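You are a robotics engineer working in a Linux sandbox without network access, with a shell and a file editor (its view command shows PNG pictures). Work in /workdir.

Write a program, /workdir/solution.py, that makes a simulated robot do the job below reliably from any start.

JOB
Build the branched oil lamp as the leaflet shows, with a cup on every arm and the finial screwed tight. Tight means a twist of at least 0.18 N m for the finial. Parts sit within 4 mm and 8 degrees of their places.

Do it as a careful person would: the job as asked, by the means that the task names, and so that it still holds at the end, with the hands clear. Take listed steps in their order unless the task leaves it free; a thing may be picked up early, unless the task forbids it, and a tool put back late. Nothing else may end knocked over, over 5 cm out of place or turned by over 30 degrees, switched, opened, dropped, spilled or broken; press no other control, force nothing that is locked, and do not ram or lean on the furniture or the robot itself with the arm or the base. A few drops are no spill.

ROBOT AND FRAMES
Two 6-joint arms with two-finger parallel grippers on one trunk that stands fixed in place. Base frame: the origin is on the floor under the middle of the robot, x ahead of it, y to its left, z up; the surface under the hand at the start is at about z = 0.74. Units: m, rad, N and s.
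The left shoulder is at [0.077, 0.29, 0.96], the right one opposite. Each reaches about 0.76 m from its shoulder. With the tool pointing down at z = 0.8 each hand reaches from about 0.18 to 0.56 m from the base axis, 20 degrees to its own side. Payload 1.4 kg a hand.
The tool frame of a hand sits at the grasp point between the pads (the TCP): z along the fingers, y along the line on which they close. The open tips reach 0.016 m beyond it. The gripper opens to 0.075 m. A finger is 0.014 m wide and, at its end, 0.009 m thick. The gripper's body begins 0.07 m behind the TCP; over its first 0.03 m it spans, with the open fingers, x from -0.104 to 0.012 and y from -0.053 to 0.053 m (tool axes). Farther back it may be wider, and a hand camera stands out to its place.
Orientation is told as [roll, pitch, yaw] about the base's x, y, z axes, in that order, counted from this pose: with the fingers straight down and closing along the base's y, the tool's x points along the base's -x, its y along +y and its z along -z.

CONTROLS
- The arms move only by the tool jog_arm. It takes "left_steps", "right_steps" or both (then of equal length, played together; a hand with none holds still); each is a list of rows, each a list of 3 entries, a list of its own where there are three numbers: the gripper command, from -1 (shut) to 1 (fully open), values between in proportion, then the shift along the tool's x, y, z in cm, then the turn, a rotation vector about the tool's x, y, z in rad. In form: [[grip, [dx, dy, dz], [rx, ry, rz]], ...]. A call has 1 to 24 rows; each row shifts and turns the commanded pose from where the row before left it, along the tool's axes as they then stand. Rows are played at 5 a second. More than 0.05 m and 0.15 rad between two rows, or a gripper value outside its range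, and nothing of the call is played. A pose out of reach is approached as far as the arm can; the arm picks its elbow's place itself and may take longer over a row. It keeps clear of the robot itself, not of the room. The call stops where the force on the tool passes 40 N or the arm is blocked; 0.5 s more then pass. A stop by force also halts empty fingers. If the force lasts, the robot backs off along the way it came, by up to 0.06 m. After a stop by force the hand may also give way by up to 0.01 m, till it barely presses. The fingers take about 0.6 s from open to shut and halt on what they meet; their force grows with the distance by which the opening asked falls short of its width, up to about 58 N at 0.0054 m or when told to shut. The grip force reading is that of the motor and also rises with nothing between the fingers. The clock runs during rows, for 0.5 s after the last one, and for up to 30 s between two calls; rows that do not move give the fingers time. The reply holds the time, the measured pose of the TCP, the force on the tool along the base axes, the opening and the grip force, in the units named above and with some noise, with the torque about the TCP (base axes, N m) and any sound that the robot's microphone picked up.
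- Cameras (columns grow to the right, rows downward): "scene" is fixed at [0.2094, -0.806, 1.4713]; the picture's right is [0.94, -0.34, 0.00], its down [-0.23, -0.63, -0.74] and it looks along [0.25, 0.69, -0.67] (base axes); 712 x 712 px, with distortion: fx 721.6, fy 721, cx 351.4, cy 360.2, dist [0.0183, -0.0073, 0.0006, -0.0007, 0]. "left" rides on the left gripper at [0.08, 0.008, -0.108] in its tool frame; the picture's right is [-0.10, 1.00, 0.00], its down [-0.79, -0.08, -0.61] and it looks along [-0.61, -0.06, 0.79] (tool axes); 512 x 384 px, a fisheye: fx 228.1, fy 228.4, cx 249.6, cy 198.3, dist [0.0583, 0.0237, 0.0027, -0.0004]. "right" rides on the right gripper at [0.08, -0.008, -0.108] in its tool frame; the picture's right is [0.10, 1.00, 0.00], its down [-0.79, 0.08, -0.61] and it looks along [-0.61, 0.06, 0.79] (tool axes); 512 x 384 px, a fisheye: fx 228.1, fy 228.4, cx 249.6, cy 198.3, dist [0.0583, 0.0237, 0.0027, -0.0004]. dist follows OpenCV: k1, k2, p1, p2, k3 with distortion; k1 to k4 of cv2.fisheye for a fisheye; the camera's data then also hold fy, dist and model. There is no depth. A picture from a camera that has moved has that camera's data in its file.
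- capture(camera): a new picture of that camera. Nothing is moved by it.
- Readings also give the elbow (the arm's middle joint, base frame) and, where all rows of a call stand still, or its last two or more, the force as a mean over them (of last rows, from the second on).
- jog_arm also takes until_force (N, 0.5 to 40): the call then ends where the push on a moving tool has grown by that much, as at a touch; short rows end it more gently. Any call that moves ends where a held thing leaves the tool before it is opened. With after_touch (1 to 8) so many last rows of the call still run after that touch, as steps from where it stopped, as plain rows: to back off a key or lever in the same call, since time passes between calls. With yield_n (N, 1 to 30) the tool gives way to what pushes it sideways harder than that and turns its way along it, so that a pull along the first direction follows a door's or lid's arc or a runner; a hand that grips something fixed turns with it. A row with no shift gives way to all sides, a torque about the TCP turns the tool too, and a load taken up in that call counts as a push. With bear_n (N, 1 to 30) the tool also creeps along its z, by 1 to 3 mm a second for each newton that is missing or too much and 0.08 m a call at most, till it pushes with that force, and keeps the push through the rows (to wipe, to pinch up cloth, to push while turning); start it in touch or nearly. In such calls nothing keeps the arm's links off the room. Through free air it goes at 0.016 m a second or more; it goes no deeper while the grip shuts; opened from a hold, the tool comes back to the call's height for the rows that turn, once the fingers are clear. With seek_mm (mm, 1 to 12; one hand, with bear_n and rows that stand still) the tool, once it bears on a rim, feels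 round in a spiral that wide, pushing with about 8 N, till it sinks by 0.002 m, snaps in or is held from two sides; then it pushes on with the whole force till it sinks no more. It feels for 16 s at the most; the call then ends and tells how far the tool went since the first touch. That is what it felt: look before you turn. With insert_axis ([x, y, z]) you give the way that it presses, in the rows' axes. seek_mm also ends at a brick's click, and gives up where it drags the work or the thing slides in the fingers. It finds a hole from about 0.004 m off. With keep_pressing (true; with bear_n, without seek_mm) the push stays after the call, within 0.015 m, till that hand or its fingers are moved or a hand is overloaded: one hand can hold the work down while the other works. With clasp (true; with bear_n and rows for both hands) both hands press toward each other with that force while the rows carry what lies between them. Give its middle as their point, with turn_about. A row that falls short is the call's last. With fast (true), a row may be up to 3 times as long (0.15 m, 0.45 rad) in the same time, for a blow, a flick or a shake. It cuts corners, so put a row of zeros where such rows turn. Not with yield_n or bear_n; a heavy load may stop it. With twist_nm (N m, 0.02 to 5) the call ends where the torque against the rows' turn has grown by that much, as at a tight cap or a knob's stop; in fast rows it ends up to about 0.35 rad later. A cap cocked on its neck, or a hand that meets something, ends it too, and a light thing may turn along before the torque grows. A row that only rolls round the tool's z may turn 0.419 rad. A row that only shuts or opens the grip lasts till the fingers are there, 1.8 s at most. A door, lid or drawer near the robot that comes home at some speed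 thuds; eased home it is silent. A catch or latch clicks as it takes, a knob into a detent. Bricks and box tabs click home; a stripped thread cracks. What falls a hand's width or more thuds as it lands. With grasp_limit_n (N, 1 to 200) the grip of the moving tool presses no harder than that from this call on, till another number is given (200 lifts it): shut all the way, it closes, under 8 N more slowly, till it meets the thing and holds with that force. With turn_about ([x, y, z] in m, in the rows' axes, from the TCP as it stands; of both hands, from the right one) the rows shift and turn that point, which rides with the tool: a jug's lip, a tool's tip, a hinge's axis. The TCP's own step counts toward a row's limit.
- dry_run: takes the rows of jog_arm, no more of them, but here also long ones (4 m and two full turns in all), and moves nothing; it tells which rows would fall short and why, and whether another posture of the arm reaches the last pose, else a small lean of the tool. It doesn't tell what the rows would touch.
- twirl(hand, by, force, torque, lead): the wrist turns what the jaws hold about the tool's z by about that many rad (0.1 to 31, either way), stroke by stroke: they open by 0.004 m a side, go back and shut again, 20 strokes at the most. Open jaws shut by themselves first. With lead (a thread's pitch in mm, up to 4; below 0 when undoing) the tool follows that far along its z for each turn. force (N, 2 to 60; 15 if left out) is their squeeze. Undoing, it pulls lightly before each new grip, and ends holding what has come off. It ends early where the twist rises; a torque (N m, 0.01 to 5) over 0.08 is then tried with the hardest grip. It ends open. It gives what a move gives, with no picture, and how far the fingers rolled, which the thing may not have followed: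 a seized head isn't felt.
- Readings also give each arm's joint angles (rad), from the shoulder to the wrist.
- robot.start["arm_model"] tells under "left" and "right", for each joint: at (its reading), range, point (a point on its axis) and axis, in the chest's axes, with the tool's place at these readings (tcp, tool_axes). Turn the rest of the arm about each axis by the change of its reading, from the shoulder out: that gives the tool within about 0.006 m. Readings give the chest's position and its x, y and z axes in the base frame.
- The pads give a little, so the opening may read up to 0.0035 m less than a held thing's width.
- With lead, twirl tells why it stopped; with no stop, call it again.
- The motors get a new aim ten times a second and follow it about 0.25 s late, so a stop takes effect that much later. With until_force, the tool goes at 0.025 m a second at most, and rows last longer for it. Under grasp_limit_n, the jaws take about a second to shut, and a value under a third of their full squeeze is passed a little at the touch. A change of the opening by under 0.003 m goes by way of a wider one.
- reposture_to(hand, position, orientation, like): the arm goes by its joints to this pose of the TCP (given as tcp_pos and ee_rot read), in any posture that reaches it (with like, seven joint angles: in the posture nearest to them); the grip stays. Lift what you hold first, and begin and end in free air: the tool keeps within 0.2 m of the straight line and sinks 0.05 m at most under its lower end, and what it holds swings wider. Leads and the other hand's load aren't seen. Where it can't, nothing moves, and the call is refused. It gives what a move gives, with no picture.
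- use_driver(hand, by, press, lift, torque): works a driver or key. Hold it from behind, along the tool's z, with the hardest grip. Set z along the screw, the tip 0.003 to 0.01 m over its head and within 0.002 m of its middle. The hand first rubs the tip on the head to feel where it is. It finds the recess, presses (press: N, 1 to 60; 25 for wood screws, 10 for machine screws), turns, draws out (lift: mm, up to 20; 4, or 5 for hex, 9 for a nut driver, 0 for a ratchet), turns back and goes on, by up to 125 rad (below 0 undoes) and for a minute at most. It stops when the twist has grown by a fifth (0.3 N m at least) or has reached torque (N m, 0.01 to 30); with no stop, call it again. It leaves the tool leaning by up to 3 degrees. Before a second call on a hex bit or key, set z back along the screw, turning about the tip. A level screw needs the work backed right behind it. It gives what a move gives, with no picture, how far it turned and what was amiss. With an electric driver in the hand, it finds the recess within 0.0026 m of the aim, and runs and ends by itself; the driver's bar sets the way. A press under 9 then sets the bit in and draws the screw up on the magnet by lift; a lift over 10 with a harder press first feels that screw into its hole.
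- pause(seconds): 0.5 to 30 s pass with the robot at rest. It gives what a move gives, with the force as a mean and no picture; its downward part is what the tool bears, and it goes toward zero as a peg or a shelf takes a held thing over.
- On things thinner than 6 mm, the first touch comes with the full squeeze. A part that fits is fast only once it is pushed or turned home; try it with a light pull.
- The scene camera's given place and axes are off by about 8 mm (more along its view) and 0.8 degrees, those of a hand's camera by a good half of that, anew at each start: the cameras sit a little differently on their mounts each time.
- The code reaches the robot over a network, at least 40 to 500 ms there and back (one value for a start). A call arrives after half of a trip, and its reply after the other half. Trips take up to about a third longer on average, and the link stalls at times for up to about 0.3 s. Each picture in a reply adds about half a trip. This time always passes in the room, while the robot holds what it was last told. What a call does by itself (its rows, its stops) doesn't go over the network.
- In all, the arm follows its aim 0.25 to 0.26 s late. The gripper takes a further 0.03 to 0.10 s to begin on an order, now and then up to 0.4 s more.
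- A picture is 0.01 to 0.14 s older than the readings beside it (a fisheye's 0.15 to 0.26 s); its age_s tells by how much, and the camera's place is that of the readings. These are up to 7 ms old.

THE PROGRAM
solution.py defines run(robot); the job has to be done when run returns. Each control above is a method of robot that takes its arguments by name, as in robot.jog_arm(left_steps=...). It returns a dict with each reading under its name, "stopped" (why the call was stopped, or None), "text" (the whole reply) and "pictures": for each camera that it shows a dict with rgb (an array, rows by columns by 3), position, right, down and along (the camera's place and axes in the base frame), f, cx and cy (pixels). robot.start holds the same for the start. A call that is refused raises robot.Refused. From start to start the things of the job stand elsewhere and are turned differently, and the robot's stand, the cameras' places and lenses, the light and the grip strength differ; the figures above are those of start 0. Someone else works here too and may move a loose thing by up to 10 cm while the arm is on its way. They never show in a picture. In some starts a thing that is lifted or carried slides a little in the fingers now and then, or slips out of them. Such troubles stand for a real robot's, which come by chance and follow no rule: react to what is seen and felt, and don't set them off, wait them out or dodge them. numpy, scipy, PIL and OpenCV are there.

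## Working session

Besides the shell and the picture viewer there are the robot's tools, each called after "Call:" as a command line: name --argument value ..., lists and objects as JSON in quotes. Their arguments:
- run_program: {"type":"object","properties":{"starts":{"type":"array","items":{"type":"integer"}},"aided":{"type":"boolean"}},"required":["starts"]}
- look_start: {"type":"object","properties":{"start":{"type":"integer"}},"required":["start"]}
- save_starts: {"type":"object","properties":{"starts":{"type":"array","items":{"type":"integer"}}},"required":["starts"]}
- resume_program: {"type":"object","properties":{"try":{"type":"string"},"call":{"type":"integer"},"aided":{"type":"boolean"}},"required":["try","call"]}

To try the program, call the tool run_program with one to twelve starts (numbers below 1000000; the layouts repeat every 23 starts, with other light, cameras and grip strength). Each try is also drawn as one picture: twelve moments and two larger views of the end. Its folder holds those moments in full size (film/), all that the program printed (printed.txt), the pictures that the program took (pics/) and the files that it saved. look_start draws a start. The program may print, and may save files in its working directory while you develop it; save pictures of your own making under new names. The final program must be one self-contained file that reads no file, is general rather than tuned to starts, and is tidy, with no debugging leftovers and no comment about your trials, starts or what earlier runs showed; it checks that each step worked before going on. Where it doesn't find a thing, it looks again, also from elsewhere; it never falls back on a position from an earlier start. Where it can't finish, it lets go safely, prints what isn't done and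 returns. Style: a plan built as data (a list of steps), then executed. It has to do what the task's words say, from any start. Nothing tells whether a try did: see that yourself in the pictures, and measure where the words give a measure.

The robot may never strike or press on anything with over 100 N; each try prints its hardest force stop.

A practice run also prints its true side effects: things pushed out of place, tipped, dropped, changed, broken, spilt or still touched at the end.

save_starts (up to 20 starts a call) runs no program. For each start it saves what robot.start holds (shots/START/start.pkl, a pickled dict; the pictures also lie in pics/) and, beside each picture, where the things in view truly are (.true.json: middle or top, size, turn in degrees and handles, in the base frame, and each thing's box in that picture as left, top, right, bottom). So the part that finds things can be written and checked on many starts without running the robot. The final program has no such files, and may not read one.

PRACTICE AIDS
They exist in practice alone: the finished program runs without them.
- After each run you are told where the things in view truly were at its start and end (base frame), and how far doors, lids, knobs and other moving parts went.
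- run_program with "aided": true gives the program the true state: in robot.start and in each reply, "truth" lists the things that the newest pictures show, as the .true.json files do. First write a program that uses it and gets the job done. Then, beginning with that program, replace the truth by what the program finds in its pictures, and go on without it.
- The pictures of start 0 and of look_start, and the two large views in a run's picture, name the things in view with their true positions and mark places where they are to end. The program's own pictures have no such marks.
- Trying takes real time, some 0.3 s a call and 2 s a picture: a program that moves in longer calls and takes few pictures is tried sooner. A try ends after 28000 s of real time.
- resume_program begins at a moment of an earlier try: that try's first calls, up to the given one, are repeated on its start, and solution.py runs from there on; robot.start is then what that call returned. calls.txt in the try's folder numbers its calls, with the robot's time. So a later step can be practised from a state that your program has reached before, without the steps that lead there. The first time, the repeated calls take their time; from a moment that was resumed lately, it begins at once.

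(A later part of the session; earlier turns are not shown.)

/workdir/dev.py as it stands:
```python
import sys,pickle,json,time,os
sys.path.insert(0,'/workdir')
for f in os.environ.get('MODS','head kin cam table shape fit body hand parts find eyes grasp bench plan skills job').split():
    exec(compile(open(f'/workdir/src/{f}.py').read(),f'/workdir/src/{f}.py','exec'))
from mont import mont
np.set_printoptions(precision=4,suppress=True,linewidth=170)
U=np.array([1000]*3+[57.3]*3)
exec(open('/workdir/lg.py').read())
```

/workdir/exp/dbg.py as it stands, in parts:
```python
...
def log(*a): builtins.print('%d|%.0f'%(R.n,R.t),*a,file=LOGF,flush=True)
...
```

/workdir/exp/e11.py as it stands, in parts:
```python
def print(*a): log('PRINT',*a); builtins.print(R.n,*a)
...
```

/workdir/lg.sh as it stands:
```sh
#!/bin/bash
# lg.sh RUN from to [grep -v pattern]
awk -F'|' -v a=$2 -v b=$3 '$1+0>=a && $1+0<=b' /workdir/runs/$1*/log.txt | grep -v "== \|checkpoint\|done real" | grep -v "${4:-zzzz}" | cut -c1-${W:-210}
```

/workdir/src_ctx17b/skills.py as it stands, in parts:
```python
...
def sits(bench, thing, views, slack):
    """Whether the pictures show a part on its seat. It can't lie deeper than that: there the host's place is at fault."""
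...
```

```bash
cd /workdir && cat > w3.py <<'E'
import re,glob,sys
kind='cup'
nums=lambda s:[float(x) for x in re.findall(r'-?\d+\.?\d*',s)]
for f in sorted(glob.glob('runs/%s*/log.txt'%sys.argv[1])):
    L=open(f).read().split('\n')
    print(f)
    for i,l in enumerate(L):
        if ' > seat' in l and kind in l:
            s=l.split('|')[0]+' '+l.split()[3][0]+' '+l.split()[-1]+': '
            n=0
            for m in L[i+1:]:
                if ' > ' in m or '==' in m: break
                if ' tap ' in m:
                    n+=1
                    if n<=4: s+=' t%.1f'%nums(m.split('] [')[1])[2]
                if ' off ' in m: n=0; o=nums(m.split(' off ')[1]); s+=' off(%.1f %.1f %.1f)'%tuple(o[:3]) if o[2]<15 else ''
                if 'pushed' in m: s+=' P%.1f'%nums(m.split('pushed')[1])[0]
                if 'plugged' in m: s+=' S(%.1f %.1f %.1f)'%tuple(nums(m.split('plugged')[1])[:3])
                if 'sits' in m: s+=' sits(%.1f %.1f %.1f)'%tuple(nums(m.split('sits')[1])[:3])
                if 'PRINT' in m: s+=' !!!'
            print('  ',s[:330])
E
python3 w3.py 031
```

```text
runs/031_start118/log.txt
   578 r 9:  off(-1.0 0.4 2.7) t-6.5 t-7.4 t-3.3 P6.5 S(-4.1 -1.2 11.4) off(-5.8 -1.5 0.9) t-2.5 t-2.3 t-1.4 t-1.3 off(-4.9 -2.8 2.0) t-4.8 t-7.5 t-10.2 P-4.2 S(16.5 9.8 -4.0) !!!
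   764 r 24:  off(-0.2 -0.2 1.6) t-6.0 t-7.3 t-7.3 P-0.0 S(3.5 -1.1 3.2) off(0.4 -0.1 -7.5) t-4.7 t-5.7 t-2.5 t-3.1 P6.1 S(-4.6 4.1 6.4) off(-2.6 0.4 -0.2) t-5.6 t-6.4 t-7.4 P0.1 S(-4.7 3.1 3.4) off(-1.6 1.1 -3.9) t-4.2 t-4.9 t-7.1 P0.8 S(-1.6 1.3 6.2) !!!
   918 r 24:  off(-2.0 -5.0 14.6) off(0.9 -1.0 2.9) t-5.7 t-5.8 t-2.5 t-7.8 P0.6 S(0.1 0.1 0.3) sits(1.0 -0.0 8.0) sits(-2.3 -3.7 3.7) !!!
   1059 l 16:  off(4.0 -1.4 2.2) t-5.5 t-4.7 t-2.5 t-6.6 P0.5 S(0.6 -0.2 -0.3) sits(-0.7 -0.2 -0.3)
   1103 r 36:  off(-0.2 -1.2 3.4) t-3.9 t-4.4 t-7.5 P-0.0 S(-0.3 -0.2 -0.6) sits(-0.1 -0.0 1.3)
   1138 l 26:  off(0.3 0.4 2.0) t-2.7 t-4.6 t-2.4 t-2.8 P1.1 S(-1.4 0.7 -1.2) sits(-0.2 -0.1 0.1)
   1418 l 38:  off(-0.4 -0.8 2.7) t-2.5 t-2.7 t-7.5 P0.4 S(0.9 0.2 0.2) sits(0.0 -0.1 0.9)
runs/031_start124/log.txt
   688 r 3:  off(-0.2 1.2 2.9) t-6.7 t-7.1 t-7.4 P0.3 S(-0.9 -1.5 7.8) off(-0.1 -0.2 -9.0) t-6.9 t-6.9 t-5.2 P0.8 S(0.9 -2.9 5.2) off(0.3 0.8 -7.1) t-5.3 t-5.7 t-3.2 P0.5 S(-5.5 -5.6 -0.4) sits(-0.2 -1.1 -0.0)
   754 r 18:  off(0.3 -0.7 2.9) t-6.3 t-6.4 t-7.0 P0.0 S(-2.2 5.8 3.2) sits(0.3 -0.1 1.7)
   790 r 9:  off(-0.6 -0.6 4.2) t-5.9 t-5.2 t-2.0 t-6.2 P1.0 S(1.0 -0.7 1.0) sits(-0.1 -0.1 1.7)
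   829 l 27:  off(-0.8 -0.5 3.3) t-5.1 t-5.0 t-4.8 P2.8 S(0.7 0.8 1.0) sits(-0.1 -0.0 1.0)
   1111 r 18:  off(0.1 1.5 4.1) t-3.3 t-3.7 t-5.0 P2.7 S(-4.6 -0.4 1.0) sits(-0.1 -0.0 0.6)
   1147 r 16:  off(0.5 -0.9 1.7) t-2.9 t-3.6 t-4.7 P0.6 S(-0.4 -0.2 -0.5) sits(-0.2 -0.2 0.4)
runs/031_start125/log.txt
   523 r 10:  off(1.0 0.5 2.0) t-6.2 t-7.0 t-6.6 P1.1 S(-0.1 2.8 3.0) off(-2.8 5.3 -4.0) t-7.3 t-7.0 t-6.3 P1.2 S(-2.1 3.4 2.2) sits(0.1 -0.2 -0.1)
   577 r 19:  off(0.0 1.1 1.8) t-5.5 t-6.4 t-7.8 P-0.1 S(0.2 -0.6 -0.6) sits(0.2 -0.1 1.5)
   614 r 17:  off(-0.1 -0.2 2.7) t-5.5 t-4.8 t-2.2 t-1.9 P0.6 S(0.1 -0.1 -1.0) sits(0.1 0.2 1.5)
   652 l 12:  off(0.2 -1.7 -2.3) t-6.2 t-6.7 t-6.1 P2.0 S(0.0 -1.5 -1.5) sits(-0.1 0.1 -0.5)
   1049 l 31:  off(-1.5 1.1 2.0) t-2.5 t-3.3 t-0.7 t-0.9 P1.9 S(-1.0 1.6 -0.4) sits(-0.1 0.0 0.2)
   1084 l 32:  off(0.1 1.2 2.4) t-1.4 t-1.1 t-5.4 P1.6 S(-1.1 0.9 -0.1) sits(-0.3 0.3 0.0)
runs/031_start128/log.txt
   610 r 19:  off(1.2 1.1 4.6) t-4.8 t-5.3 t-6.7 P-0.0 S(0.4 0.2 -0.3) sits(0.1 0.2 2.0)
   644 l 25:  off(-1.0 -0.5 -1.4) t-4.6 t-6.3 t-3.6 P6.3 S(-0.8 3.8 6.1) off(-0.7 -1.5 -0.1) t-5.5 t-5.9 t-6.9 P2.4 S(0.0 -0.1 4.3) off(-2.1 -2.8 0.3) !!!
   707 r 14:  off(0.3 -0.5 2.3) t-6.5 t-6.9 t-3.0 P3.8 S(-2.9 2.9 -1.3) sits(-0.1 0.0 -0.3)
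   744 l 29:  off(2.1 -1.0 5.1) t-4.1 t-4.7 t-5.2 P1.1 S(0.1 0.0 0.1) sits(0.1 0.0 1.4)
   783 r 43:  off(0.3 -0.4 2.7) t-3.4 t-4.1 t-6.0 P1.2 S(3.4 0.8 3.5) off(-0.6 -0.9 -6.4) t-5.5 t-5.4 t-6.6 P0.8 S(0.1 0.4 -0.6) sits(0.1 -0.2 0.0)
   1076 l 33:  off(0.3 0.4 1.9) t-3.4 t-2.8 t-6.0 P1.1 S(0.4 -1.1 -0.6) sits(0.0 0.1 0.1)
   1111 l 39:  off(-0.8 -0.3 2.1) t-1.2 t-2.7 t-1.1 t-1.2 P1.6 S(-3.3 -0.8 2.1) sits(-0.1 0.1 0.8)
runs/031_start131/log.txt
   618 r 4:  off(-0.8 0.2 3.2) t-6.8 t-7.3 t-3.4 P0.3 S(-2.1 -5.2 6.5) off(0.4 1.8 -6.3) t-7.0 t-6.2 t-6.8 P0.5 S(-1.2 -5.6 -0.0) sits(0.1 -0.1 0.6)
   668 r 21:  off(-0.8 0.2 1.5) t-6.6 t-7.1 t-7.7 P0.3 S(-9.3 2.8 2.6) sits(0.2 0.2 1.4)
   708 l 28:  off(-1.5 -1.4 0.4) t-5.2 t-5.5 t-6.3 P1.7 S(2.1 -2.0 1.4) sits(-0.0 -0.2 0.8)
   749 r 36:  off(0.2 0.7 3.8) t-4.2 t-3.9 t-2.9 t-2.5 P0.7 S(-7.2 -9.9 0.0) !!!
   896 r 8:  off(-1.8 0.1 6.1) t-4.5 t-4.0 t-1.1 t-2.5 P6.8 S(-2.1 -3.0 1.6) off(-2.9 -4.9 2.0) t-9.6 t-6.8 t-5.7 P2.5 S(-2.8 0.5 9.0) off(4.1 -0.0 -1.7) t-6.8 t-5.2 t-1.6 t-1.3 P6.8 S(8.1 0.3 9.8) off(7.5 2.1 3.6) t-2.0 t-1.1 t-1.6 t-1.5 !!!
   1084 r 7:  off(-1.6 2.8 14.5) off(1.1 -0.5 2.7) t-4.5 t-4.2 t-3.0 t-1.9 P6.5 S(-3.1 -2.6 7.9) off(-5.4 -7.4 0.9) t-4.6 t-4.0 t-2.6 t-2.2 P6.9 S(-3.9 -2.6 9.3) off(-4.4 -2.8 1.9) t-7.2 t-6.8 t-2.8 t-3.0 P6.9 S(-1.6 0.1 3.1) off(-0.2 -1.3 -7.0) !!!
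   1271 r 42:  off(-0.9 -0.8 2.1) t-4.1 t-3.3 t-1.8 t-1.1 P1.9 S(11.9 2.7 0.0) !!!
   1352 l 41:  off(-1.2 0.9 8.2) t-0.7 t-6.8 t-6.9 P2.6 S(1.2 0.4 1.0) sits(0.2 0.2 0.5)
   1638 r 17:  off(-1.7 -0.5 3.9) t-3.9 t-4.1 t-5.7 P2.1 S(0.0 -0.9 -0.6) sits(-0.0 0.0 0.8)
runs/031_start133/log.txt
   535 l 12:  off(-0.6 -1.1 1.8) t-5.7 t-4.5 t-2.5 t-3.4 P7.1 S(-1.1 5.0 7.5) off(-0.4 2.6 0.9) t-6.0 t-4.7 t-2.8 t-2.5 P0.2 S(-0.7 -3.9 0.5) sits(0.3 1.3 1.6) sits(-2.0 -0.2 3.2)
   594 r 20:  off(0.8 0.2 2.8) t-5.6 t-4.8 t-1.9 t-2.2 P0.9 S(0.6 0.0 0.1) sits(0.2 -0.1 1.5)
   637 l 52:  off(0.2 0.8 2.7) t-3.2 t-3.4 t-1.2 t-1.7 P0.8 S(-0.0 0.3 -0.3) sits(-0.1 0.1 0.1)
   676 l 15:  off(-0.1 1.2 3.1) t-5.9 t-6.2 t-2.5 t-2.0 P2.1 S(1.7 2.9 3.5) off(0.8 1.1 -3.4) t-4.0 t-5.4 t-2.0 t-5.0 P3.5 S(-0.4 -2.2 7.2) off(-0.3 -0.5 -4.2) t-4.2 t-4.0 t-1.7 t-5.2 P2.9 S(-1.1 -1.0 0.6) sits(-0.1 -0.1 0.8)
   1010 l 28:  off(-0.2 1.0 2.5) t-1.0 t-1.4 t-6.2 P1.5 S(-0.0 -1.1 1.8) sits(0.0 -0.1 0.3)
   1047 l 35:  off(0.6 -0.2 0.9) t-1.6 t-2.2 t-0.8 t-1.2 P0.8 S(0.3 -0.6 -1.3) !!!
runs/031_start134/log.txt
runs/031_start136/log.txt
   531 r 12:  off(0.5 -0.0 2.2) t-5.9 t-6.5 t-7.2 P0.3 S(0.2 -0.1 -0.3) sits(0.2 0.1 2.2)
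   567 l 23:  off(1.5 -1.7 2.0) t-3.6 t-4.3 t-6.0 P1.1 S(-0.2 1.1 -1.0) sits(0.1 0.0 0.3)
   608 l 44:  off(0.2 0.1 2.4) t-2.7 t-3.3 t-5.8 P1.1 S(0.5 -0.3 0.5) sits(0.1 -0.1 0.4)
   644 l 39:  off(-0.9 -0.5 2.8) t-5.5 t-5.2 t-0.9 t-1.1 P2.4 S(-1.7 4.2 3.9) off(-0.3 -0.9 -2.6) t-5.0 t-3.0 t-5.9 P1.6 S(-0.3 -0.4 0.4) sits(-0.0 0.1 -0.2)
   950 l 28:  off(-0.3 0.5 0.8) t-2.4 t-3.8 t-6.7 P1.9 S(0.5 -0.3 -0.7) sits(-0.0 0.0 -0.1)
   990 l 32:  off(0.6 0.0 2.5) t-1.8 t-1.6 t-5.4 P1.7 S(-1.8 -0.3 1.1) sits(-0.1 -0.1 0.3)
```

```bash
cd /workdir && cat src/plan.py
```

```text
# ---------------------------------------------------------------- where the parts belong

ROD_TOP = 0.218
HEIGHTS = {'dish': 0.024, 'short baluster': 0.046, 'cross hub': 0.076, 'tall baluster': 0.094,
           'straight hub': 0.154, 'bowl': 0.172, 'finial': 0.2086}
HUBS = {'long arm': ('cross hub', 4), 'short arm': ('straight hub', 2)}
REACH = {'long arm': 0.085, 'short arm': 0.0486}


def turns(n):
    return pose(spin(2, np.arange(n) * 2 * np.pi / n))


def lead(kind):
    """How far above its seat a part first meets its host."""
    return ROD_TOP - HEIGHTS[kind] if kind in HEIGHTS else 0.0157 if kind in HUBS else 0.0075


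def hover(kind):
    """How far above its host a part is brought through free air."""
    return 0.009 if kind == 'finial' else 0.025


def looseness(kind):
    """How far a mounted part may lie off its seat. Those on the rod lie flat on each other."""
    return spread((0.6, 0.6, 1.5), (0.4, 0.4, 4) if kind in HEIGHTS else (2, 2, 4))


def free_seats(bench, kind):
    """The hosts that have room for a part, and the poses that it may take on them."""
    if kind in HEIGHTS:
        seats = shift(z=HEIGHTS[kind]) @ turns(4 if 'hub' in kind else 72)
        return [(rod, seat) for rod in bench.mounted('rod') for seat in seats]
    if kind in HUBS:
        seats = turns(HUBS[kind][1]) @ shift(x=SOCKET / 1000, z=0.018)
        return [(hub, seat) for hub in bench.mounted(HUBS[kind][0]) for seat in seats
                if all(gap(seat, arm.at)[0] > 0.012 for arm in hub.guests)]
    return [(arm, shift(x=reach, z=0.0245) @ turn) for name, reach in REACH.items() for arm in bench.mounted(name)
            for turn in turns(72) if not arm.guests]


def handy(kind, place):
    """The straight hub has to point ahead and to the left: then the right hand reaches both of its sockets."""
    return kind != 'straight hub' or place[0, 0] * place[1, 0] > 0


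# ---------------------------------------------------------------- choosing grasps

SLACK = 0.007                       # how much wider than a part the fingers open to let it go
STROKE = 2.3                        # how far the wrist turns the finial in one go
STANDOFF = 0.06                     # how far before a grasp the careful moves begin


class Stop:
    """Tool poses, one for each candidate of a plan, where a hand has to stand clear of obstacles.

    Obstacles without a table are given in a part's axes, and only the gripper counts against them."""
    HOPELESS, LEAST, ENOUGH = -0.003, 0.002, 0.008

    def __init__(self, hand, tools, width, obstacles):
        self.hand, self.tools, self.width, self.obstacles = hand, tools, np.minimum(width, Hand.OPEN), obstacles

    def strain(self, index, grace):
        """How awkward the poses are for the arm; infinite where it can't stand."""
        if not self.obstacles.table:
            return 0.0
        tools = self.tools[index]
        q, room = self.hand.rough_joints(tools)
        room = room + min(20 * grace, 0.06)
        lowest = (tools[:, 2, :3] @ CORNERS.T).min(1) + tools[:, 2, 3] - np.abs(tools[:, 2, 1]) * self.width[index] / 2
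        return np.where((room > 0.08) & (lowest > TABLE), 0.03 / np.maximum(room - 0.04, 0.04)
                        + 0.1 * np.abs(q[:, 4] - np.pi / 2), np.inf)

    def room(self, index):
        hand, tools, width = self.hand, self.tools[index], self.width[index]
        if not self.obstacles.table:
            return self.obstacles.room(gripper(hand.side, tools, width), self.ENOUGH, self.HOPELESS)
        q = hand.joints(tools)[0]
        return np.minimum(self.obstacles.room(hand.solids(q, width), self.ENOUGH, self.HOPELESS),
                          hand.off_trunk(q, width, self.ENOUGH, self.HOPELESS))


def sift(cost, stops, wanted=10, patience=4000, grace=0.0):
    """The candidates that pass all stops, with that much grace, the best first, and their costs."""
    index = np.nonzero(np.isfinite(cost))[0]
    cost = cost[index]
    for stop in stops:
        cost = cost + stop.strain(index, grace) / np.sqrt(len(stops))
        index, cost = index[np.isfinite(cost)], cost[np.isfinite(cost)]
    room, tried = np.zeros(len(index)), np.arange(min(patience, len(index)))
    ranks = np.argsort(cost)[tried + ((tried / patience) ** 2 * (len(index) - len(tried))).astype(int)]
    for batch in np.split(ranks, [50, 150, 300, 600, 1000, 1500, 2200, 3000]):
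        room[batch] = Stop.ENOUGH
        for stop in stops:
            batch = batch[room[batch] > Stop.LEAST]
            if len(batch):
                room[batch] = np.minimum(room[batch], stop.room(index[batch]) + grace)
        if (room > Stop.LEAST).sum() >= 3 * wanted or (room > 0.005).sum() >= wanted:
            break
    cost = cost + 0.0025 / np.maximum(room, 1e-6)
    passed = np.nonzero(room > Stop.LEAST)[0]
    passed = passed[np.argsort(cost[passed])]
    return index[passed], cost[passed]


class Snug(Stop):
    """The fingers on a part, or drawn back from it: they may come as close as they like, but must not touch."""

    def __init__(self, hand, thing, grasps, back=0.0):
        skin = apply(inv(thing.place), skin_of([member.solid for member in thing.family]))
        super().__init__(hand, drawn_back(grasps.tools, back), grasps.width + (SLACK - 0.002 if back else 0.002),
                         Obstacles((skin, 0), table=False))

    def room(self, index):
        room = self.obstacles.room(gripper(self.hand.side, self.tools[index], self.width[index]), 0.001, -0.006) + 0.0005
        return np.where(room > 0, self.ENOUGH, self.LEAST + room)


def grasps_on(bench, thing, firm, count):
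    """Grasps on a part where it lies. Those near a pinch that has led to a setback cost more.

    A part that has fallen over is best taken from the side of its top, so that it can be stood up again."""
    grasps = Grasps.drawn(thing.kind, bench.rng, firm, thing.place, count)
    grasps.cost += 1.5 * thing.fallen * np.maximum(grasps.tools[:, 2, 2] + 0.7, 0)
    for kind, pinch in bench.mishaps:
        grasps.cost += 0.4 * (kind == thing.kind) * (np.linalg.norm(grasps.pinch - pinch, axis=1) < 0.008)
    return grasps


def taking(bench, hand, thing, grasps, grace=0.0):
    """The stops of a hand that takes a part from where it is; with grace, it may come that much closer to things."""
    tools, obstacles = thing.place @ grasps.start, bench.obstacles().wider(-grace)
    return [Stop(hand, drawn_back(tools, back), grasps.opening, obstacles) for back in (0, STANDOFF, 0.025)] + [
        Snug(hand, thing, grasps), Stop(hand, moved(tools, 0.04 * EZ), grasps.width, bench.obstacles(thing.family))]


class Mount:
    """How parts get mounted: with which grasps, on which seats, and let go how far above them.

    Once a part is on the rod, the hand may pivot about its pads, so that the rod passes the gripper's body."""
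    PIVOT_HEIGHT = 0.16

    def __init__(self, hand, kind, grasps, hosts, seats, drop, pivot):
        self.hand, self.kind, self.grasps, self.hosts, self.seats = hand, kind, grasps, hosts, seats
        self.drop, self.pivot, self.cost = drop, pivot, grasps.cost + 25 * drop + 0.4 * (pivot != 0) + 0.3 * np.abs(pivot)

    def __getitem__(self, k):
        columns = self.hosts, self.seats, self.drop, self.pivot
        return Mount(self.hand, self.kind, self.grasps[k], *(np.asarray(column)[k] for column in columns))

    @classmethod
    def drawn(cls, bench, hand, kind, grasps):
        free = [(host, seat) for host, seat in free_seats(bench, kind) if handy(kind, host.place @ seat)]
        hosts, seats = map(np.array, zip(*free))
        rng, n, low = bench.rng, len(grasps), HEIGHTS.get(kind, 1) < 0.1
        which = rng.integers(0, len(seats), n)
        drop = low * np.maximum(rng.uniform(-0.03, 0.04, n), 0)
        lean = np.arctan2(-grasps.tools[:, 2, 0], -grasps.tools[:, 2, 2])
        pivot = low * (rng.random(n) < 0.7) * (lean - rng.uniform(0.98, 1.25, n))
        return cls(hand, kind, grasps, hosts[which], seats[which], drop, pivot)

    @property
    def turning(self):
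        """The height over its seat at which the hand pivots about the part."""
        return np.maximum(self.PIVOT_HEIGHT - HEIGHTS.get(self.kind, 1) - self.grasps.pinch[..., 2], self.drop)

    def aim(self, height, turn=np.eye(4)):
        """The tool's pose with the held part at a height over its seat."""
        return moved(self.hosts.place @ self.seats, height * EZ) @ turn @ self.hand.grasp

    @property
    def height(self):
        """How far the held part is above its seat."""
        return (self.hand.tool - self.aim(0))[2, 3]

    @property
    def mouth(self):
        """Where the part first meets its host."""
        return (self.hosts.place @ self.seats)[:3, 3] + lead(self.kind) * (self.kind not in HUBS) * EZ

    def path(self):
        """Points all over the arm and the part, wherever they go while it is mounted."""
        tools = [stop.tools[0] for stop in self[None].stops(self.hand.load, None) if type(stop) is Stop]
        return skin_of([solid for q in self.hand.joints(np.array(tools))[0] for solid in self.hand.bulk(q)])

    def stops(self, thing, obstacles):
        places = {host: host.place for host in set(self.hosts)}
        seats = np.reshape([places[host] for host in self.hosts], (-1, 4, 4)) @ self.seats
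        hand, grasps, after, turning = self.hand, self.grasps, self.grasps.pivoted(self.pivot), self.turning

        def stop(grasps, height, back=0.0, slack=0.0, turn=0.0):
            tools = drawn_back(moved(seats, np.multiply.outer(height, EZ)) @ pose(spin(2, -turn)) @ grasps.tools, back)
            return Stop(hand, tools, grasps.width + slack, obstacles)

        finial = self.kind == 'finial'
        stops = [stop(after, self.drop + 0.001 * finial, slack=SLACK), stop(grasps, lead(self.kind) + hover(self.kind))]
        if finial:
            stops += [stop(grasps, 0.003, slack=SLACK, turn=share * STROKE) for share in (1.1, 0.75, 0.5, 0.25)]
        else:
            stops += [stop(grasps, turning), stop(after, turning), stop(after, (turning + self.drop) / 2),
                      stop(after, self.drop, 0.02, SLACK), stop(after, self.drop, 0.045, SLACK)]
        if self.kind in HUBS:                       # the rod must not stand between the fingers
            stops.append(stop(after, self.drop, slack=-after.width))
        return stops + [Snug(hand, thing, after, back) for back in (0, 0.012, 0.024)]


def plan_mounts(bench, hand, thing, grasps, grace, stops=(), wanted=10):
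    """Ways to mount a part with some of these grasps, which also pass some more stops; the best first.

    Once the part is in the hand, the margin that was kept for errors of the grasp may be used up."""
    mounts = Mount.drawn(bench, hand, thing.kind, grasps)
    stops = mounts.stops(thing, bench.obstacles([thing])) + list(stops)
    index, mounts.cost = sift(mounts.cost, stops, wanted, grace=min(grace + 0.0025 * (thing.host is hand), 0.0045))
    return [(cost, mounts[k]) for k, cost in zip(index, mounts.cost)]


def plan_direct(bench, hand, thing, grace):
    """Ways for one hand to mount a part, after picking it up if it has not yet."""
    if thing.host is hand:
        return plan_mounts(bench, hand, thing, hand.hold.as_held(hand).repeated(4000), grace) if hand.hold.firm else []
    grasps = grasps_on(bench, thing, True, 40000)
    return plan_mounts(bench, hand, thing, grasps, grace, taking(bench, hand, thing, grasps))


class Laden(Stop):
    """A stop at which the part in the hand has to be clear of the obstacles too."""

    def __init__(self, hand, thing, places, grasps, obstacles):
        super().__init__(hand, places @ grasps.tools, grasps.width, obstacles)
        self.places, self.shape = places, thing.shape

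    def room(self, index):
        cargo = self.obstacles.room([(self.shape, self.places[index])], self.ENOUGH + 0.004, self.LEAST)
        return np.minimum(super().room(index), cargo - 0.004)


def any_grasps(bench, hand, thing, grace=0.0):
    """Grasps by which a part can be lifted, or the one by which it is held; and the stops on the way to them."""
    if thing.host is hand:
        return hand.hold.as_held(hand).repeated(1), []
    grasps = grasps_on(bench, thing, False, 80000)
    return grasps, taking(bench, hand, thing, grasps, grace)


def plan_pass(bench, giver, thing, grace):
    """A way to pass a part to the other hand, which can then mount it: the two grasps and the part's place in the air."""
    gives, stops = any_grasps(bench, giver, thing)
    if stops and not len(sift(gives.cost, stops, 1, 1500)[0]):
        return None
    mounts = plan_mounts(bench, giver.other, thing, Grasps.drawn(thing.kind, bench.rng, True), grace, wanted=5)
    for take in [way.grasps for _, way in mounts[:1] + mounts[1::4][:2 if stops else 8]]:
        bulk = [solid for back in (0, 0.015, 0.03, STANDOFF) for width in (take.width, take.opening)
                for solid in gripper(giver.other.side, drawn_back(take.tools, back), width)]
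        near = Obstacles((skin_of(bulk), 0.002 if stops else 0.0), table=False)
        apart = [Stop(giver, drawn_back(gives.tools, back), gives.width + SLACK, near) for back in (0, 0.015, 0.04)]
        for k in sift(gives.cost, apart[:1] + stops + apart[1:], 4, 1500)[0][:9:3]:
            place = meeting(bench, giver, thing, gives[k], take)
            if place is not None:
                return gives[k], take, place
    return None


def meeting(bench, giver, thing, give, take, n=100000):
    """The best place at which both hands can hold a part at once, and to which the taker finds its way, if there is one."""
    rng, taker, obstacles = bench.rng, giver.other, bench.obstacles([thing]).wider(0.012)
    R, middles = Rotation.random(n, rng).as_matrix(), rng.uniform((0.26, -0.12, 0.07), (0.54, 0.3, 0.3), (n, 3))
    places = pose(R, middles + TABLE * EZ - R @ thing.shape.middle)
    places = places[taker.rough_joints(places @ take.tools)[1] > 0.12]
    places = places[giver.rough_joints(places @ give.tools)[1] > 0.12]
    stops = [Stop(hand, drawn_back(places @ grasp.tools, back), np.full(len(places), grasp.opening), obstacles)
             for hand, grasp, back in ((taker, take, 0), (giver, give, 0.05), (taker, take, STANDOFF))]
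    stops.append(Laden(giver, thing, places, give.repeated(len(places)), obstacles))
    routes = 0
    for place in places[sift(3 * places[:, 2, 3], stops, 8, 600)[0]]:
        q = {hand: hand.joints(place @ grasp.tools)[0] for hand, grasp in ((giver, give), (taker, take))}
        limbs = {hand: Obstacles((skin_of(hand.solids(q[hand])), 0), table=False) for hand in q}
        if routes < 5 and all(limbs[hand.other].room(hand.solids(q[hand][None])[-len(LIMBS):])[0] > 0.02 for hand in q):
            routes, before = routes + 1, taker.joints(drawn_back(place @ take.tools, STANDOFF))[0]
            if taker.route(before, bench.obstacles([thing]) + limbs[giver].wider(0.008)) is not None:
                return place
    return None


# ---------------------------------------------------------------- making room

SWAY = 0.02 * EY                    # how far the lamp slides to and fro while it is turned


def workplace(bench):
    """Where the lamp is best built: the right hand reaches all its seats there, and the left hand the cups'."""
    shape, at = bench.clutter.top
    spots = np.c_[np.arange(0.36, 0.5, 0.002), np.full(70, -0.11), np.full(70, TABLE)]
    rims = spots[:, None] + 0.074 * spin(2, np.arange(12) * np.pi / 6)[:, :, 0] - 0.02 * EZ
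    return spots[(shape.depth(apply(inv(at), rims)) < 0).all(1).argmax()]


def lamp_zones(bench):
    """The room that the lamp needs, round the workplace and on its way there: lines on the table, and their radii."""
    return [(workplace(bench), workplace(bench), 0.115), (bench.lamp.at[:3, 3], workplace(bench), 0.088)]


def approach_zone(thing):
    """The room that the nearer hand needs to get at a part."""
    toward = min((shoulder(side) - thing.middle for side in SIDES), key=np.linalg.norm)
    return thing.middle, thing.middle + 0.3 * toward, 0.075


def leeway(zones, points):
    """How far the points lie outside these zones."""
    distances = []
    for start, end, radius in zones:
        way, offsets = (end - start)[:2], (points - start)[..., :2]
        along = np.clip(offsets @ way / (way @ way + 1e-9), 0, 1)
        distances.append(np.linalg.norm(offsets - along[..., None] * way, axis=-1) - radius)
    return np.min(distances, 0)


def free_spots(bench, thing, zones, count):
    """Spots on the table, outside the zones, that have room for a part and are handy for its hand; and their costs.

    Arms reach the right hand by way of the left one; cups may wait on either side till the lamp has arms."""
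    rng, (top, at), radius = bench.rng, bench.clutter.top, thing.shape.radius
    waits = thing.kind == 'cup' and not bench.mounted('long arm')
    sides = SIDES[:1] if thing.kind in HUBS else SIDES if waits else SIDES[1:]
    spots = rng.uniform((0.2, -0.62, TABLE), (0.62, 0.62, TABLE), (20000, 3))
    others = np.vstack([skin_of(bench.solids([thing])), bench.clutter.points])
    free = cKDTree(others[:, :2]).query(spots[:, :2])[0] - radius
    edge = (top.skin[:, :2].max(0) - np.abs(apply(inv(at), spots)[:, :2])).min(1) - radius
    aside = leeway(zones, spots) - radius
    far = np.min([np.abs(np.linalg.norm((spots - shoulder(side))[:, :2], axis=1) - 0.34) for side in sides], 0)
    cost = 12 * np.maximum(far - 0.06, 0) + 25 * np.maximum(0.05 - free, 0) + 15 * np.maximum(0.06 - aside, 0)
    cost += np.linalg.norm(spots - thing.middle, axis=1) + 20 * np.maximum(0.04 - edge, 0)
    cost += 100 * ((free < 0.008) | (edge < 0.005) | (aside < 0.01))
    chosen = np.argsort(cost)[(max((cost < 100).sum(), 50) * rng.random(count) ** 3).astype(int)]
    return spots[chosen], cost[chosen]


def resting_places(bench, thing, zones, grasps):
    """Free places on the table for a part in these grasps: their poses, leans and costs.

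    An arm is laid on its side and the other parts stand; both may be let go with a lean, if they then settle by themselves.
    At need, a fallen part is laid down again, and one that is in hand is set down just as it hangs in the fingers."""
    rng, shape, count = bench.rng, thing.shape, len(grasps)
    (spots, cost), (yaws, rolls) = free_spots(bench, thing, zones, count), spin(2, rng.uniform(-np.pi, np.pi, (2, count)))
    R, leans = yaws.copy(), np.zeros(count)
    if thing.kind in HUBS:
        side, leans = rng.integers(0, 2, count), np.maximum(rng.uniform(-0.8, 0.9, count), 0)
        R = R @ np.array([swing(down, -EZ) for down in shape.rests[:2]])[side]
        R = R @ spin(0, np.sign(shape.rests[side, 1]) * leans)
    elif thing.fallen:
        rests, lying = np.array([swing(down, -EZ) for down in shape.rests if down[2] > -0.6]), rng.random(count) < 0.4
        leans = ~lying * np.clip(rng.uniform(-0.2, 1.3, count), 0, 1) * (0.45 if shape.radius < 0.03 else 0.3)
        R = R @ np.where(lying[:, None, None], rests[rng.integers(0, len(rests), count)], spin(0, leans) @ rolls)
        cost = cost + lying * (3 + R[:, 0, 2] - R[:, 2, 2])
    anyhow = (rng.random(count) < 0.1) & bool(thing.host)
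    R[anyhow] = (yaws @ DOWN @ inv(grasps.tools)[:, :3, :3])[anyhow]
    p, lift = spots - R @ shape.middle, anyhow * rng.uniform(0, 0.02, count)
    p[:, 2] = TABLE + lift - (R[:, 2] @ shape.skin[ConvexHull(shape.skin).vertices].T).min(1)
    return pose(R, p), leans * ~anyhow, cost + np.where(anyhow, 6 + 100 * lift, leans)


def lain(thing, place, lean):
    """Where a part comes to rest that is let go with some lean."""
    if lean:
        skin, rests = thing.shape.skin, thing.shape.rests[:2] if thing.kind in HUBS else -EZ[None]
        touch, down = apply(place, skin[(skin @ place[2, :3]).argmin()]), rests[(rests @ place[2, :3]).argmin()]
        place = shift(*touch) @ pose(swing(place[:3, :3] @ down, -EZ)) @ shift(*-touch) @ place
        place[2, 3] = TABLE - (skin @ place[2, :3]).min()
    return place


def plan_stagings(bench, hand, thing, zones, grace=0.0):
    """Ways for a hand to put a part somewhere handier: cost, grasp, place, and how far it leans there."""
    (grasps, stops), obstacles = any_grasps(bench, hand, thing, grace), bench.obstacles([thing])
    index, cost = sift(grasps.cost, stops, 30) if stops else ([0], np.zeros(1))
    if not len(index):
        return []
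    which = bench.rng.integers(0, len(index), 30000)
    grasps = grasps[index][which]
    places, leans, extra = resting_places(bench, thing, zones, grasps)
    lift = 0.004 if thing.host else 0.002
    stops = [Stop(hand, drawn_back(moved(places, lift * EZ) @ grasps.tools, back), grasps.width + SLACK, obstacles)
             for back in (0, 0.045)] + [Laden(hand, thing, moved(places, 0.03 * EZ), grasps, obstacles)]
    return [(c, grasps[k], places[k], leans[k]) for k, c in zip(*sift(cost[which] + extra, stops, 5))]


def askew(place):
    """How far the lamp is turned from standing with its arms crosswise to the robot, as the hands reach them best."""
    return np.abs(wrap(4 * np.arctan2(place[..., 1, 0], place[..., 0, 0]) - np.pi)) / 4


def plan_slides(bench, hand):
    """Ways for a hand to slide the lamp to the workplace by its rod: cost, grasp and the place where it ends."""
    foot, obstacles = bench.lamp, bench.obstacles(bench.lamp.family)
    grasps = Grasps.drawn('foot', bench.rng, True, foot.at)
    turn = bench.rng.uniform(-0.8, 0.8, len(grasps))
    ends = pose(spin(2, turn) @ foot.at[:3, :3], workplace(bench))
    halfway = pose(spin(2, turn / 2) @ foot.at[:3, :3], (foot.at[:3, 3] + workplace(bench)) / 2)
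    stops = taking(bench, hand, foot, grasps) + [
        Stop(hand, drawn_back(places @ grasps.tools, back), grasps.width + SLACK, obstacles.wider(0.006))
        for places, back in ((ends, 0), (ends, 0.045), (halfway, 0), (moved(ends, SWAY), 0), (moved(ends, -SWAY), 0))]
    cost = grasps.cost + 25 * grasps.pinch[:, 2] + 0.3 * np.abs(turn) + 10 * askew(ends) ** 2
    return [(c, grasps[k], ends[k]) for k, c in zip(*sift(cost, stops, 5))]
```

```bash
cd /workdir && cat exp/dbg.py ck.py; ls runs/030_start102 | head -80 | tr '\n' ' '; W=220 ./lg.sh 030_start102 555 583 "plan_" | cut -c1-230
```

```text
import pickle, time, io, os, sys, traceback, builtins
np.set_printoptions(precision=2,suppress=True,linewidth=170)
U=np.array([1000]*3+[57.3]*3)
class Counting:
    def __init__(s,robot,n=0): s._r,s.n,s.start,s.Refused,s.last=robot,n,robot.start,robot.Refused,robot.start; s.wait=0; s.t=0
    def __getattr__(s,name):
        f=getattr(s._r,name)
        def call(**k):
            t=time.time(); s.n+=1; s.last=f(**k); s.wait+=time.time()-t; s.t=s.last.get('t',s.t)
            if s.last.get('stopped'): log('   STOP',name,s.last['stopped'][:70])
            elif 'out of reach' in s.last.get('text',''): log('   SHORT',[l[:200] for l in s.last['text'].split('\n') if 'out of reach' in l])
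            snd=[l[:150] for l in s.last.get('text','').split('\n') if 'sound' in l or 'heard' in l or 'microphone' in l]
            if snd: log('   SOUND',snd)
            return s.last
        return call
R=None; LOGF=open('log.txt','w'); T0=time.time()
def log(*a): builtins.print('%d|%.0f'%(R.n,R.t),*a,file=LOGF,flush=True)
def statics():
    d={('shape',k):v for k,v in SHAPES.items()}; d['robot',]=R
    d.update({('class',k):v for k,v in globals().items() if isinstance(v,type) and v.__module__==Thing.__module__})
    return d
def checkpoint(name,obj):
    ids={id(v):k for k,v in statics().items()}
    class P(pickle.Pickler):
        def persistent_id(s,o): return ids.get(id(o))
    for h in obj[0].hands:
        h.reply=None
        if h.view:
            for k in ('clear','shades','brass','evidence'): h.view.__dict__.pop(k,None)
        h.lens.__dict__.pop('grid',None)
    import gzip
    with gzip.open(f'ck_{name}.pkl','wb',1) as f: P(f).dump((R.n,obj))
    log('checkpoint',name,'real %.0f wait %.0f cpu %.0f'%(time.time()-T0,R.wait,time.process_time()))
def restore(path):
    d=statics()
    class Un(pickle.Unpickler):
        def persistent_load(s,k): return d[k]
    import gzip
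    R.n,obj=Un(gzip.open(path,'rb')).load()
    for h in obj[0].hands:
        pass
    return obj
def overlay(s,px=256,half=None):
    T=s.relative(); c=apply(T,s.shape.middle); half=half or min(max(s.shape.radius*1.2,0.03),0.07)
    if s.shape is SHAPES['rod']: c,half=apply(T,np.array([0,0,0.19])),0.04
    if s.focus is not None: c,half=apply(T,s.focus),0.035
    z=unit(c); y=unit(EY-z*(z@EY)); x=np.cross(y,z)
    u,w=np.meshgrid(*[np.linspace(-half,half,px)]*2)
    im=cv2.remap(s.view.rgb,s.view.lens.project(c+u[...,None]*x+w[...,None]*y).astype(np.float32),None,cv2.INTER_CUBIC)
    if s.count:
        d=apply(T,s.shape.edges[s.index,0]); d=d*(np.linalg.norm(c)/(d@z))[:,None]
        for a,b in ((np.c_[d@x,d@y]+half)*(px-1)/2/half).round().astype(int):
            if 0<=a<px and 0<=b<px: im[b,a]=(0,255,0)
    return im
def snap(seen,tag=''):
    ims=[overlay(s) for S in seen.values() for s in S if s.count]
    if ims:
        im=np.hstack(ims[:6]).copy(); cv2.putText(im,f'{R.n} {tag}',(3,14),0,0.45,(0,255,255),1); os.makedirs('ov',exist_ok=True); cv2.imwrite(f'ov/{R.n:04d}{tag}.jpg',im[...,::-1])
_refit=Bench.refit
def refit(self,things,views,*a,**k):
    before={t:t.place for t in things}; seen=_refit(self,things,views,*a,**k)
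    log('  fit',' | '.join('%s %s l=%.2f s=%s'%(t.kind,(np.r_[t.middle-apply(before[t],t.shape.middle),rotvec(t.place[:3,:3]@before[t][:3,:3].T)]*U).round(1),likeness(S),','.join('%.2f/%d'%(s.support,s.count) for s in S)) for t,S in seen.items()),'loc',[int(v.marks is not None) for v in views])
    snap(seen); return seen
Bench.refit=refit
def tool_pose(pitch=0,yaw=0,p=(0,0,0),roll=0):
    return pose(spin(2,np.radians(yaw))@spin(1,-np.radians(pitch))@spin(0,np.radians(roll))@DOWN,p)
def said(r): return [l for l in r['text'].split('\n') if not l.startswith(('left_','right_','chest','truth','t:'))]
MOVES=[]
_play=Hand.play
def play(self,aims,rest=0,**o):
    q0,c0=self.q,inverse(self.side,self.command)[0]; r=_play(self,aims,rest,**o)
    MOVES.append(dict(n=R.n,side=self.side,c0=c0,q0=q0,c=inverse(self.side,self.command)[0],q=self.q,rows=len(aims),rest=rest,o=o,stop=r,load=self.load and self.load.kind,F=self.force))
    if 'bear_n' in o: log('   bear',said(self.reply))
    return r
Hand.play=play
_settle=Hand.settle; _glide=Hand.glide; SET=[]
def settle(self,tool,*a,**k):
    SET[:]=[0]
    try: _settle(self,tool,*a,**k)
    finally: log('   settle',*SET[1:]); SET[:]=[]
def glide(self,tool,*a,**k):
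    r=_glide(self,tool,*a,**k); e=((self.tool[:3,3]-tool[:3,3])*1e3).round(1)
    if SET: SET.append(e)
    else: log('   glide',e,'F',self.force.round(0),'w %.1f'%(self.width*1e3))
    return r
Hand.settle,Hand.glide=settle,glide
VIEWS=[]; _look=Eyes.glance
def look(self,hand,*a):
    v=_look(self,hand,*a); model=hand.linkage.tool(hand.q)@hand.linkage.mount
    v.n=R.n; VIEWS.append(dict(n=R.n,side=hand.side,q=hand.q,load=hand.load and hand.load.kind,model=model,at=v.at,info=v.information,loc=v.marks is not None and len(v.marks[0])))
    os.makedirs('views',exist_ok=True); cv2.imwrite(f'views/{R.n:04d}.png',np.dstack([v.rgb[...,::-1],255-v.hidden.astype(np.uint8)]))
    return v
Eyes.glance=look
def run(robot):
    global R
    R=Counting(robot)
    try: main(R)
    except Exception: log(traceback.format_exc()); builtins.print('EXC',traceback.format_exc()[-300:])
    pickle.dump(MOVES,open('moves.pkl','wb')); pickle.dump(VIEWS,open('views.pkl','wb'))
    log('end real %.0f wait %.0f cpu %.0f'%(time.time()-T0,R.wait,time.process_time()))
exec(open('/workdir/dev.py').read())
import glob
_cwd=os.getcwd(); os.makedirs('/workdir/runs/tmp',exist_ok=True); os.chdir('/workdir/runs/tmp')
exec(open('/workdir/exp/dbg.py').read()); LOGF=sys.stdout
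class _R: n=0; t=0; wait=0
R=_R()
def load(run,name):
    d=statics()
    class Un(pickle.Unpickler):
        def persistent_load(s,k): return d[k]
    import gzip
    R.n,obj=Un(gzip.open(glob.glob(f'/workdir/runs/{run}*/ck_{name}.pkl')[0],'rb')).load()
    b=obj[0]; C=b.clutter
    if not hasattr(C,'base'):
        C.base=b.hands[0].linkage.base(b.hands[0].linkage.numbers); b.astray=np.zeros((0,3)); b.fixed=Obstacles((C.points,0.001),(apply(C.base,TRUNK),0))
    C.__dict__.pop('screens',None); b.__dict__.setdefault('rack_moved',False)
    for h in b.hands:
        if h.view: h.view.__dict__.setdefault('roam',12)
    return obj
def draw(view,things,c,half=0.04,px=500,hide=False):
    c=apply(inv(view.at),c); z=unit(c); y=unit(EY-z*(z@EY)); x=np.cross(y,z)
    u,w=np.meshgrid(*[np.linspace(-half,half,px)]*2)
    im=cv2.remap(view.rgb,view.lens.project(c+u[...,None]*x+w[...,None]*y).astype(np.float32),None,cv2.INTER_CUBIC)
    for (shape,at),col in zip(things,[(0,255,0),(0,255,255),(255,0,255),(255,255,255)]*9):
        T=inv(view.at)@at; eye=inv(T)[:3,3]; e=shape.edges
        facing=np.einsum('nki,ni->nk',e[:,2:],unit(eye-e[:,0])); k=(facing[:,0]*facing[:,1]<0)|(shape.sharp&(facing.min(1)>0.2))
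        d=apply(T,e[k,0]); d=d*(np.linalg.norm(c)/(d@z))[:,None]
        for a,b in ((np.c_[d@x,d@y]+half)*(px-1)/2/half).round().astype(int):
            if 0<=a<px-1 and 0<=b<px-1: im[b:b+2,a:a+2]=col
    return im
def views_of(run,bench,lo,hi,locate=True):
    d=glob.glob(f'/workdir/runs/{run}*')[0]; out=[]
    for e in pickle.load(open(d+'/views.pkl','rb')):
        if lo<=e['n']<=hi:
            im=cv2.imread(f"{d}/views/{e['n']:04d}.png",-1); h=[h for h in bench.hands if h.side==e['side']][0]
            v=View({'rgb':im[...,2::-1].copy()},h.lens,e['at'],e['side']); v.hidden=im[...,3]<255; v.q=e['q']; v.n=e['n']; v.information=spread(2,0.4)
            if locate: bench.eyes.map.locate(v)
            out.append(v)
    return out
calls.txt ck_1052.pkl ck_583.pkl ck_669.pkl ck_boot.pkl film film.png log.txt moves.pkl ov pics printed.txt solution.py views views.pkl 557|1436   fit cup [-0.1 -0.4  0.3 -0.2 -0.1 -0. ] l=0.24 s=0.71/49 loc [1]
560|1442   fit cup [ 0.7  0.8 -0.1 -0.9  1.9  0. ] l=0.33 s=0.62/59,0.68/46 | long arm [-1.   0.1  1.1  1.1  0.1 -1.5] l=0.54 s=0.48/71,0.61/211 | cross hub [ 0.2 -0.5  0.9  0.1  0.  -0.8] l=0.38 s=0.10/10,0.55/103 loc [
560|1442   off [-0.64 -0.39 25.71  0.51 -0.27  3.47]
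561|1447    settle [-0.8  0.3  0.2]
565|1453   fit cup [-0.2 -2.2 -0.2 -1.   0.6 -0.1] l=0.35 s=0.47/58,0.47/29,0.89/32 | long arm [ 0.   0.6 -0.9  1.  -0.2  0.8] l=0.53 s=0.70/30,0.57/176,0.40/119 | cross hub [-0.3  1.2 -0.2  0.  -0.   0. ] l=0.45 s=0.28/
565|1453   off [ 2.07 -0.34  4.73  0.23 -1.94 -0.94]
566|1458    settle [-0.5  0.2  0.1]
567|1460   tap [0. 0.] [-1.34 -0.07 -4.64]
568|1464    glide [-1.  -0.6  4.4] F [ 1. -0.  3.] w 39.6
570|1464   fit cup [-0.1 -0.1 -1.   0.1  0.2 -0. ] l=0.31 s=0.53/59,0.69/15 | long arm [-0.2  0.3  2.2 -0.9  1.1 -0.3] l=0.37 s=0.19/20,0.51/98 loc [0, 0]
570|1464   plugged [ 1.75 -0.19 -2.73  0.09  1.34  0.33]
570|1464   end [ 1.75 -0.19 -2.73  0.09  1.34  0.33]
571|1467    glide [0.1 0.4 0.8] F [-1. -0.  3.] w 39.6
572|1468    SOUND ['heard: thud']
573|1470    glide [-0.2  0.1  0.5] F [ 0. -0. -2.] w 47.6
575|1470   fit cup [ 0.2 -0.1  0.2 -0.   0.1  0.1] l=0.09 s=0.33/88,0.09/52 loc [0, 0]
583|1492   fit long arm [-0.1 -0.6  0.1 -0.4 -0.8 -0.1] l=0.08 s=0.33/117,0.35/77,0.48/40 loc [1, 1, 1]
583|1492   fit cup [-0.6 -0.1  0.2  0.4  0.5 -0.3] l=0.03 s=0.09/117,0.20/113,0.17/100 loc [1, 1, 1]
583|1492 PRINT mount cup 1 of 6: the cup does not sit on the long arm
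```

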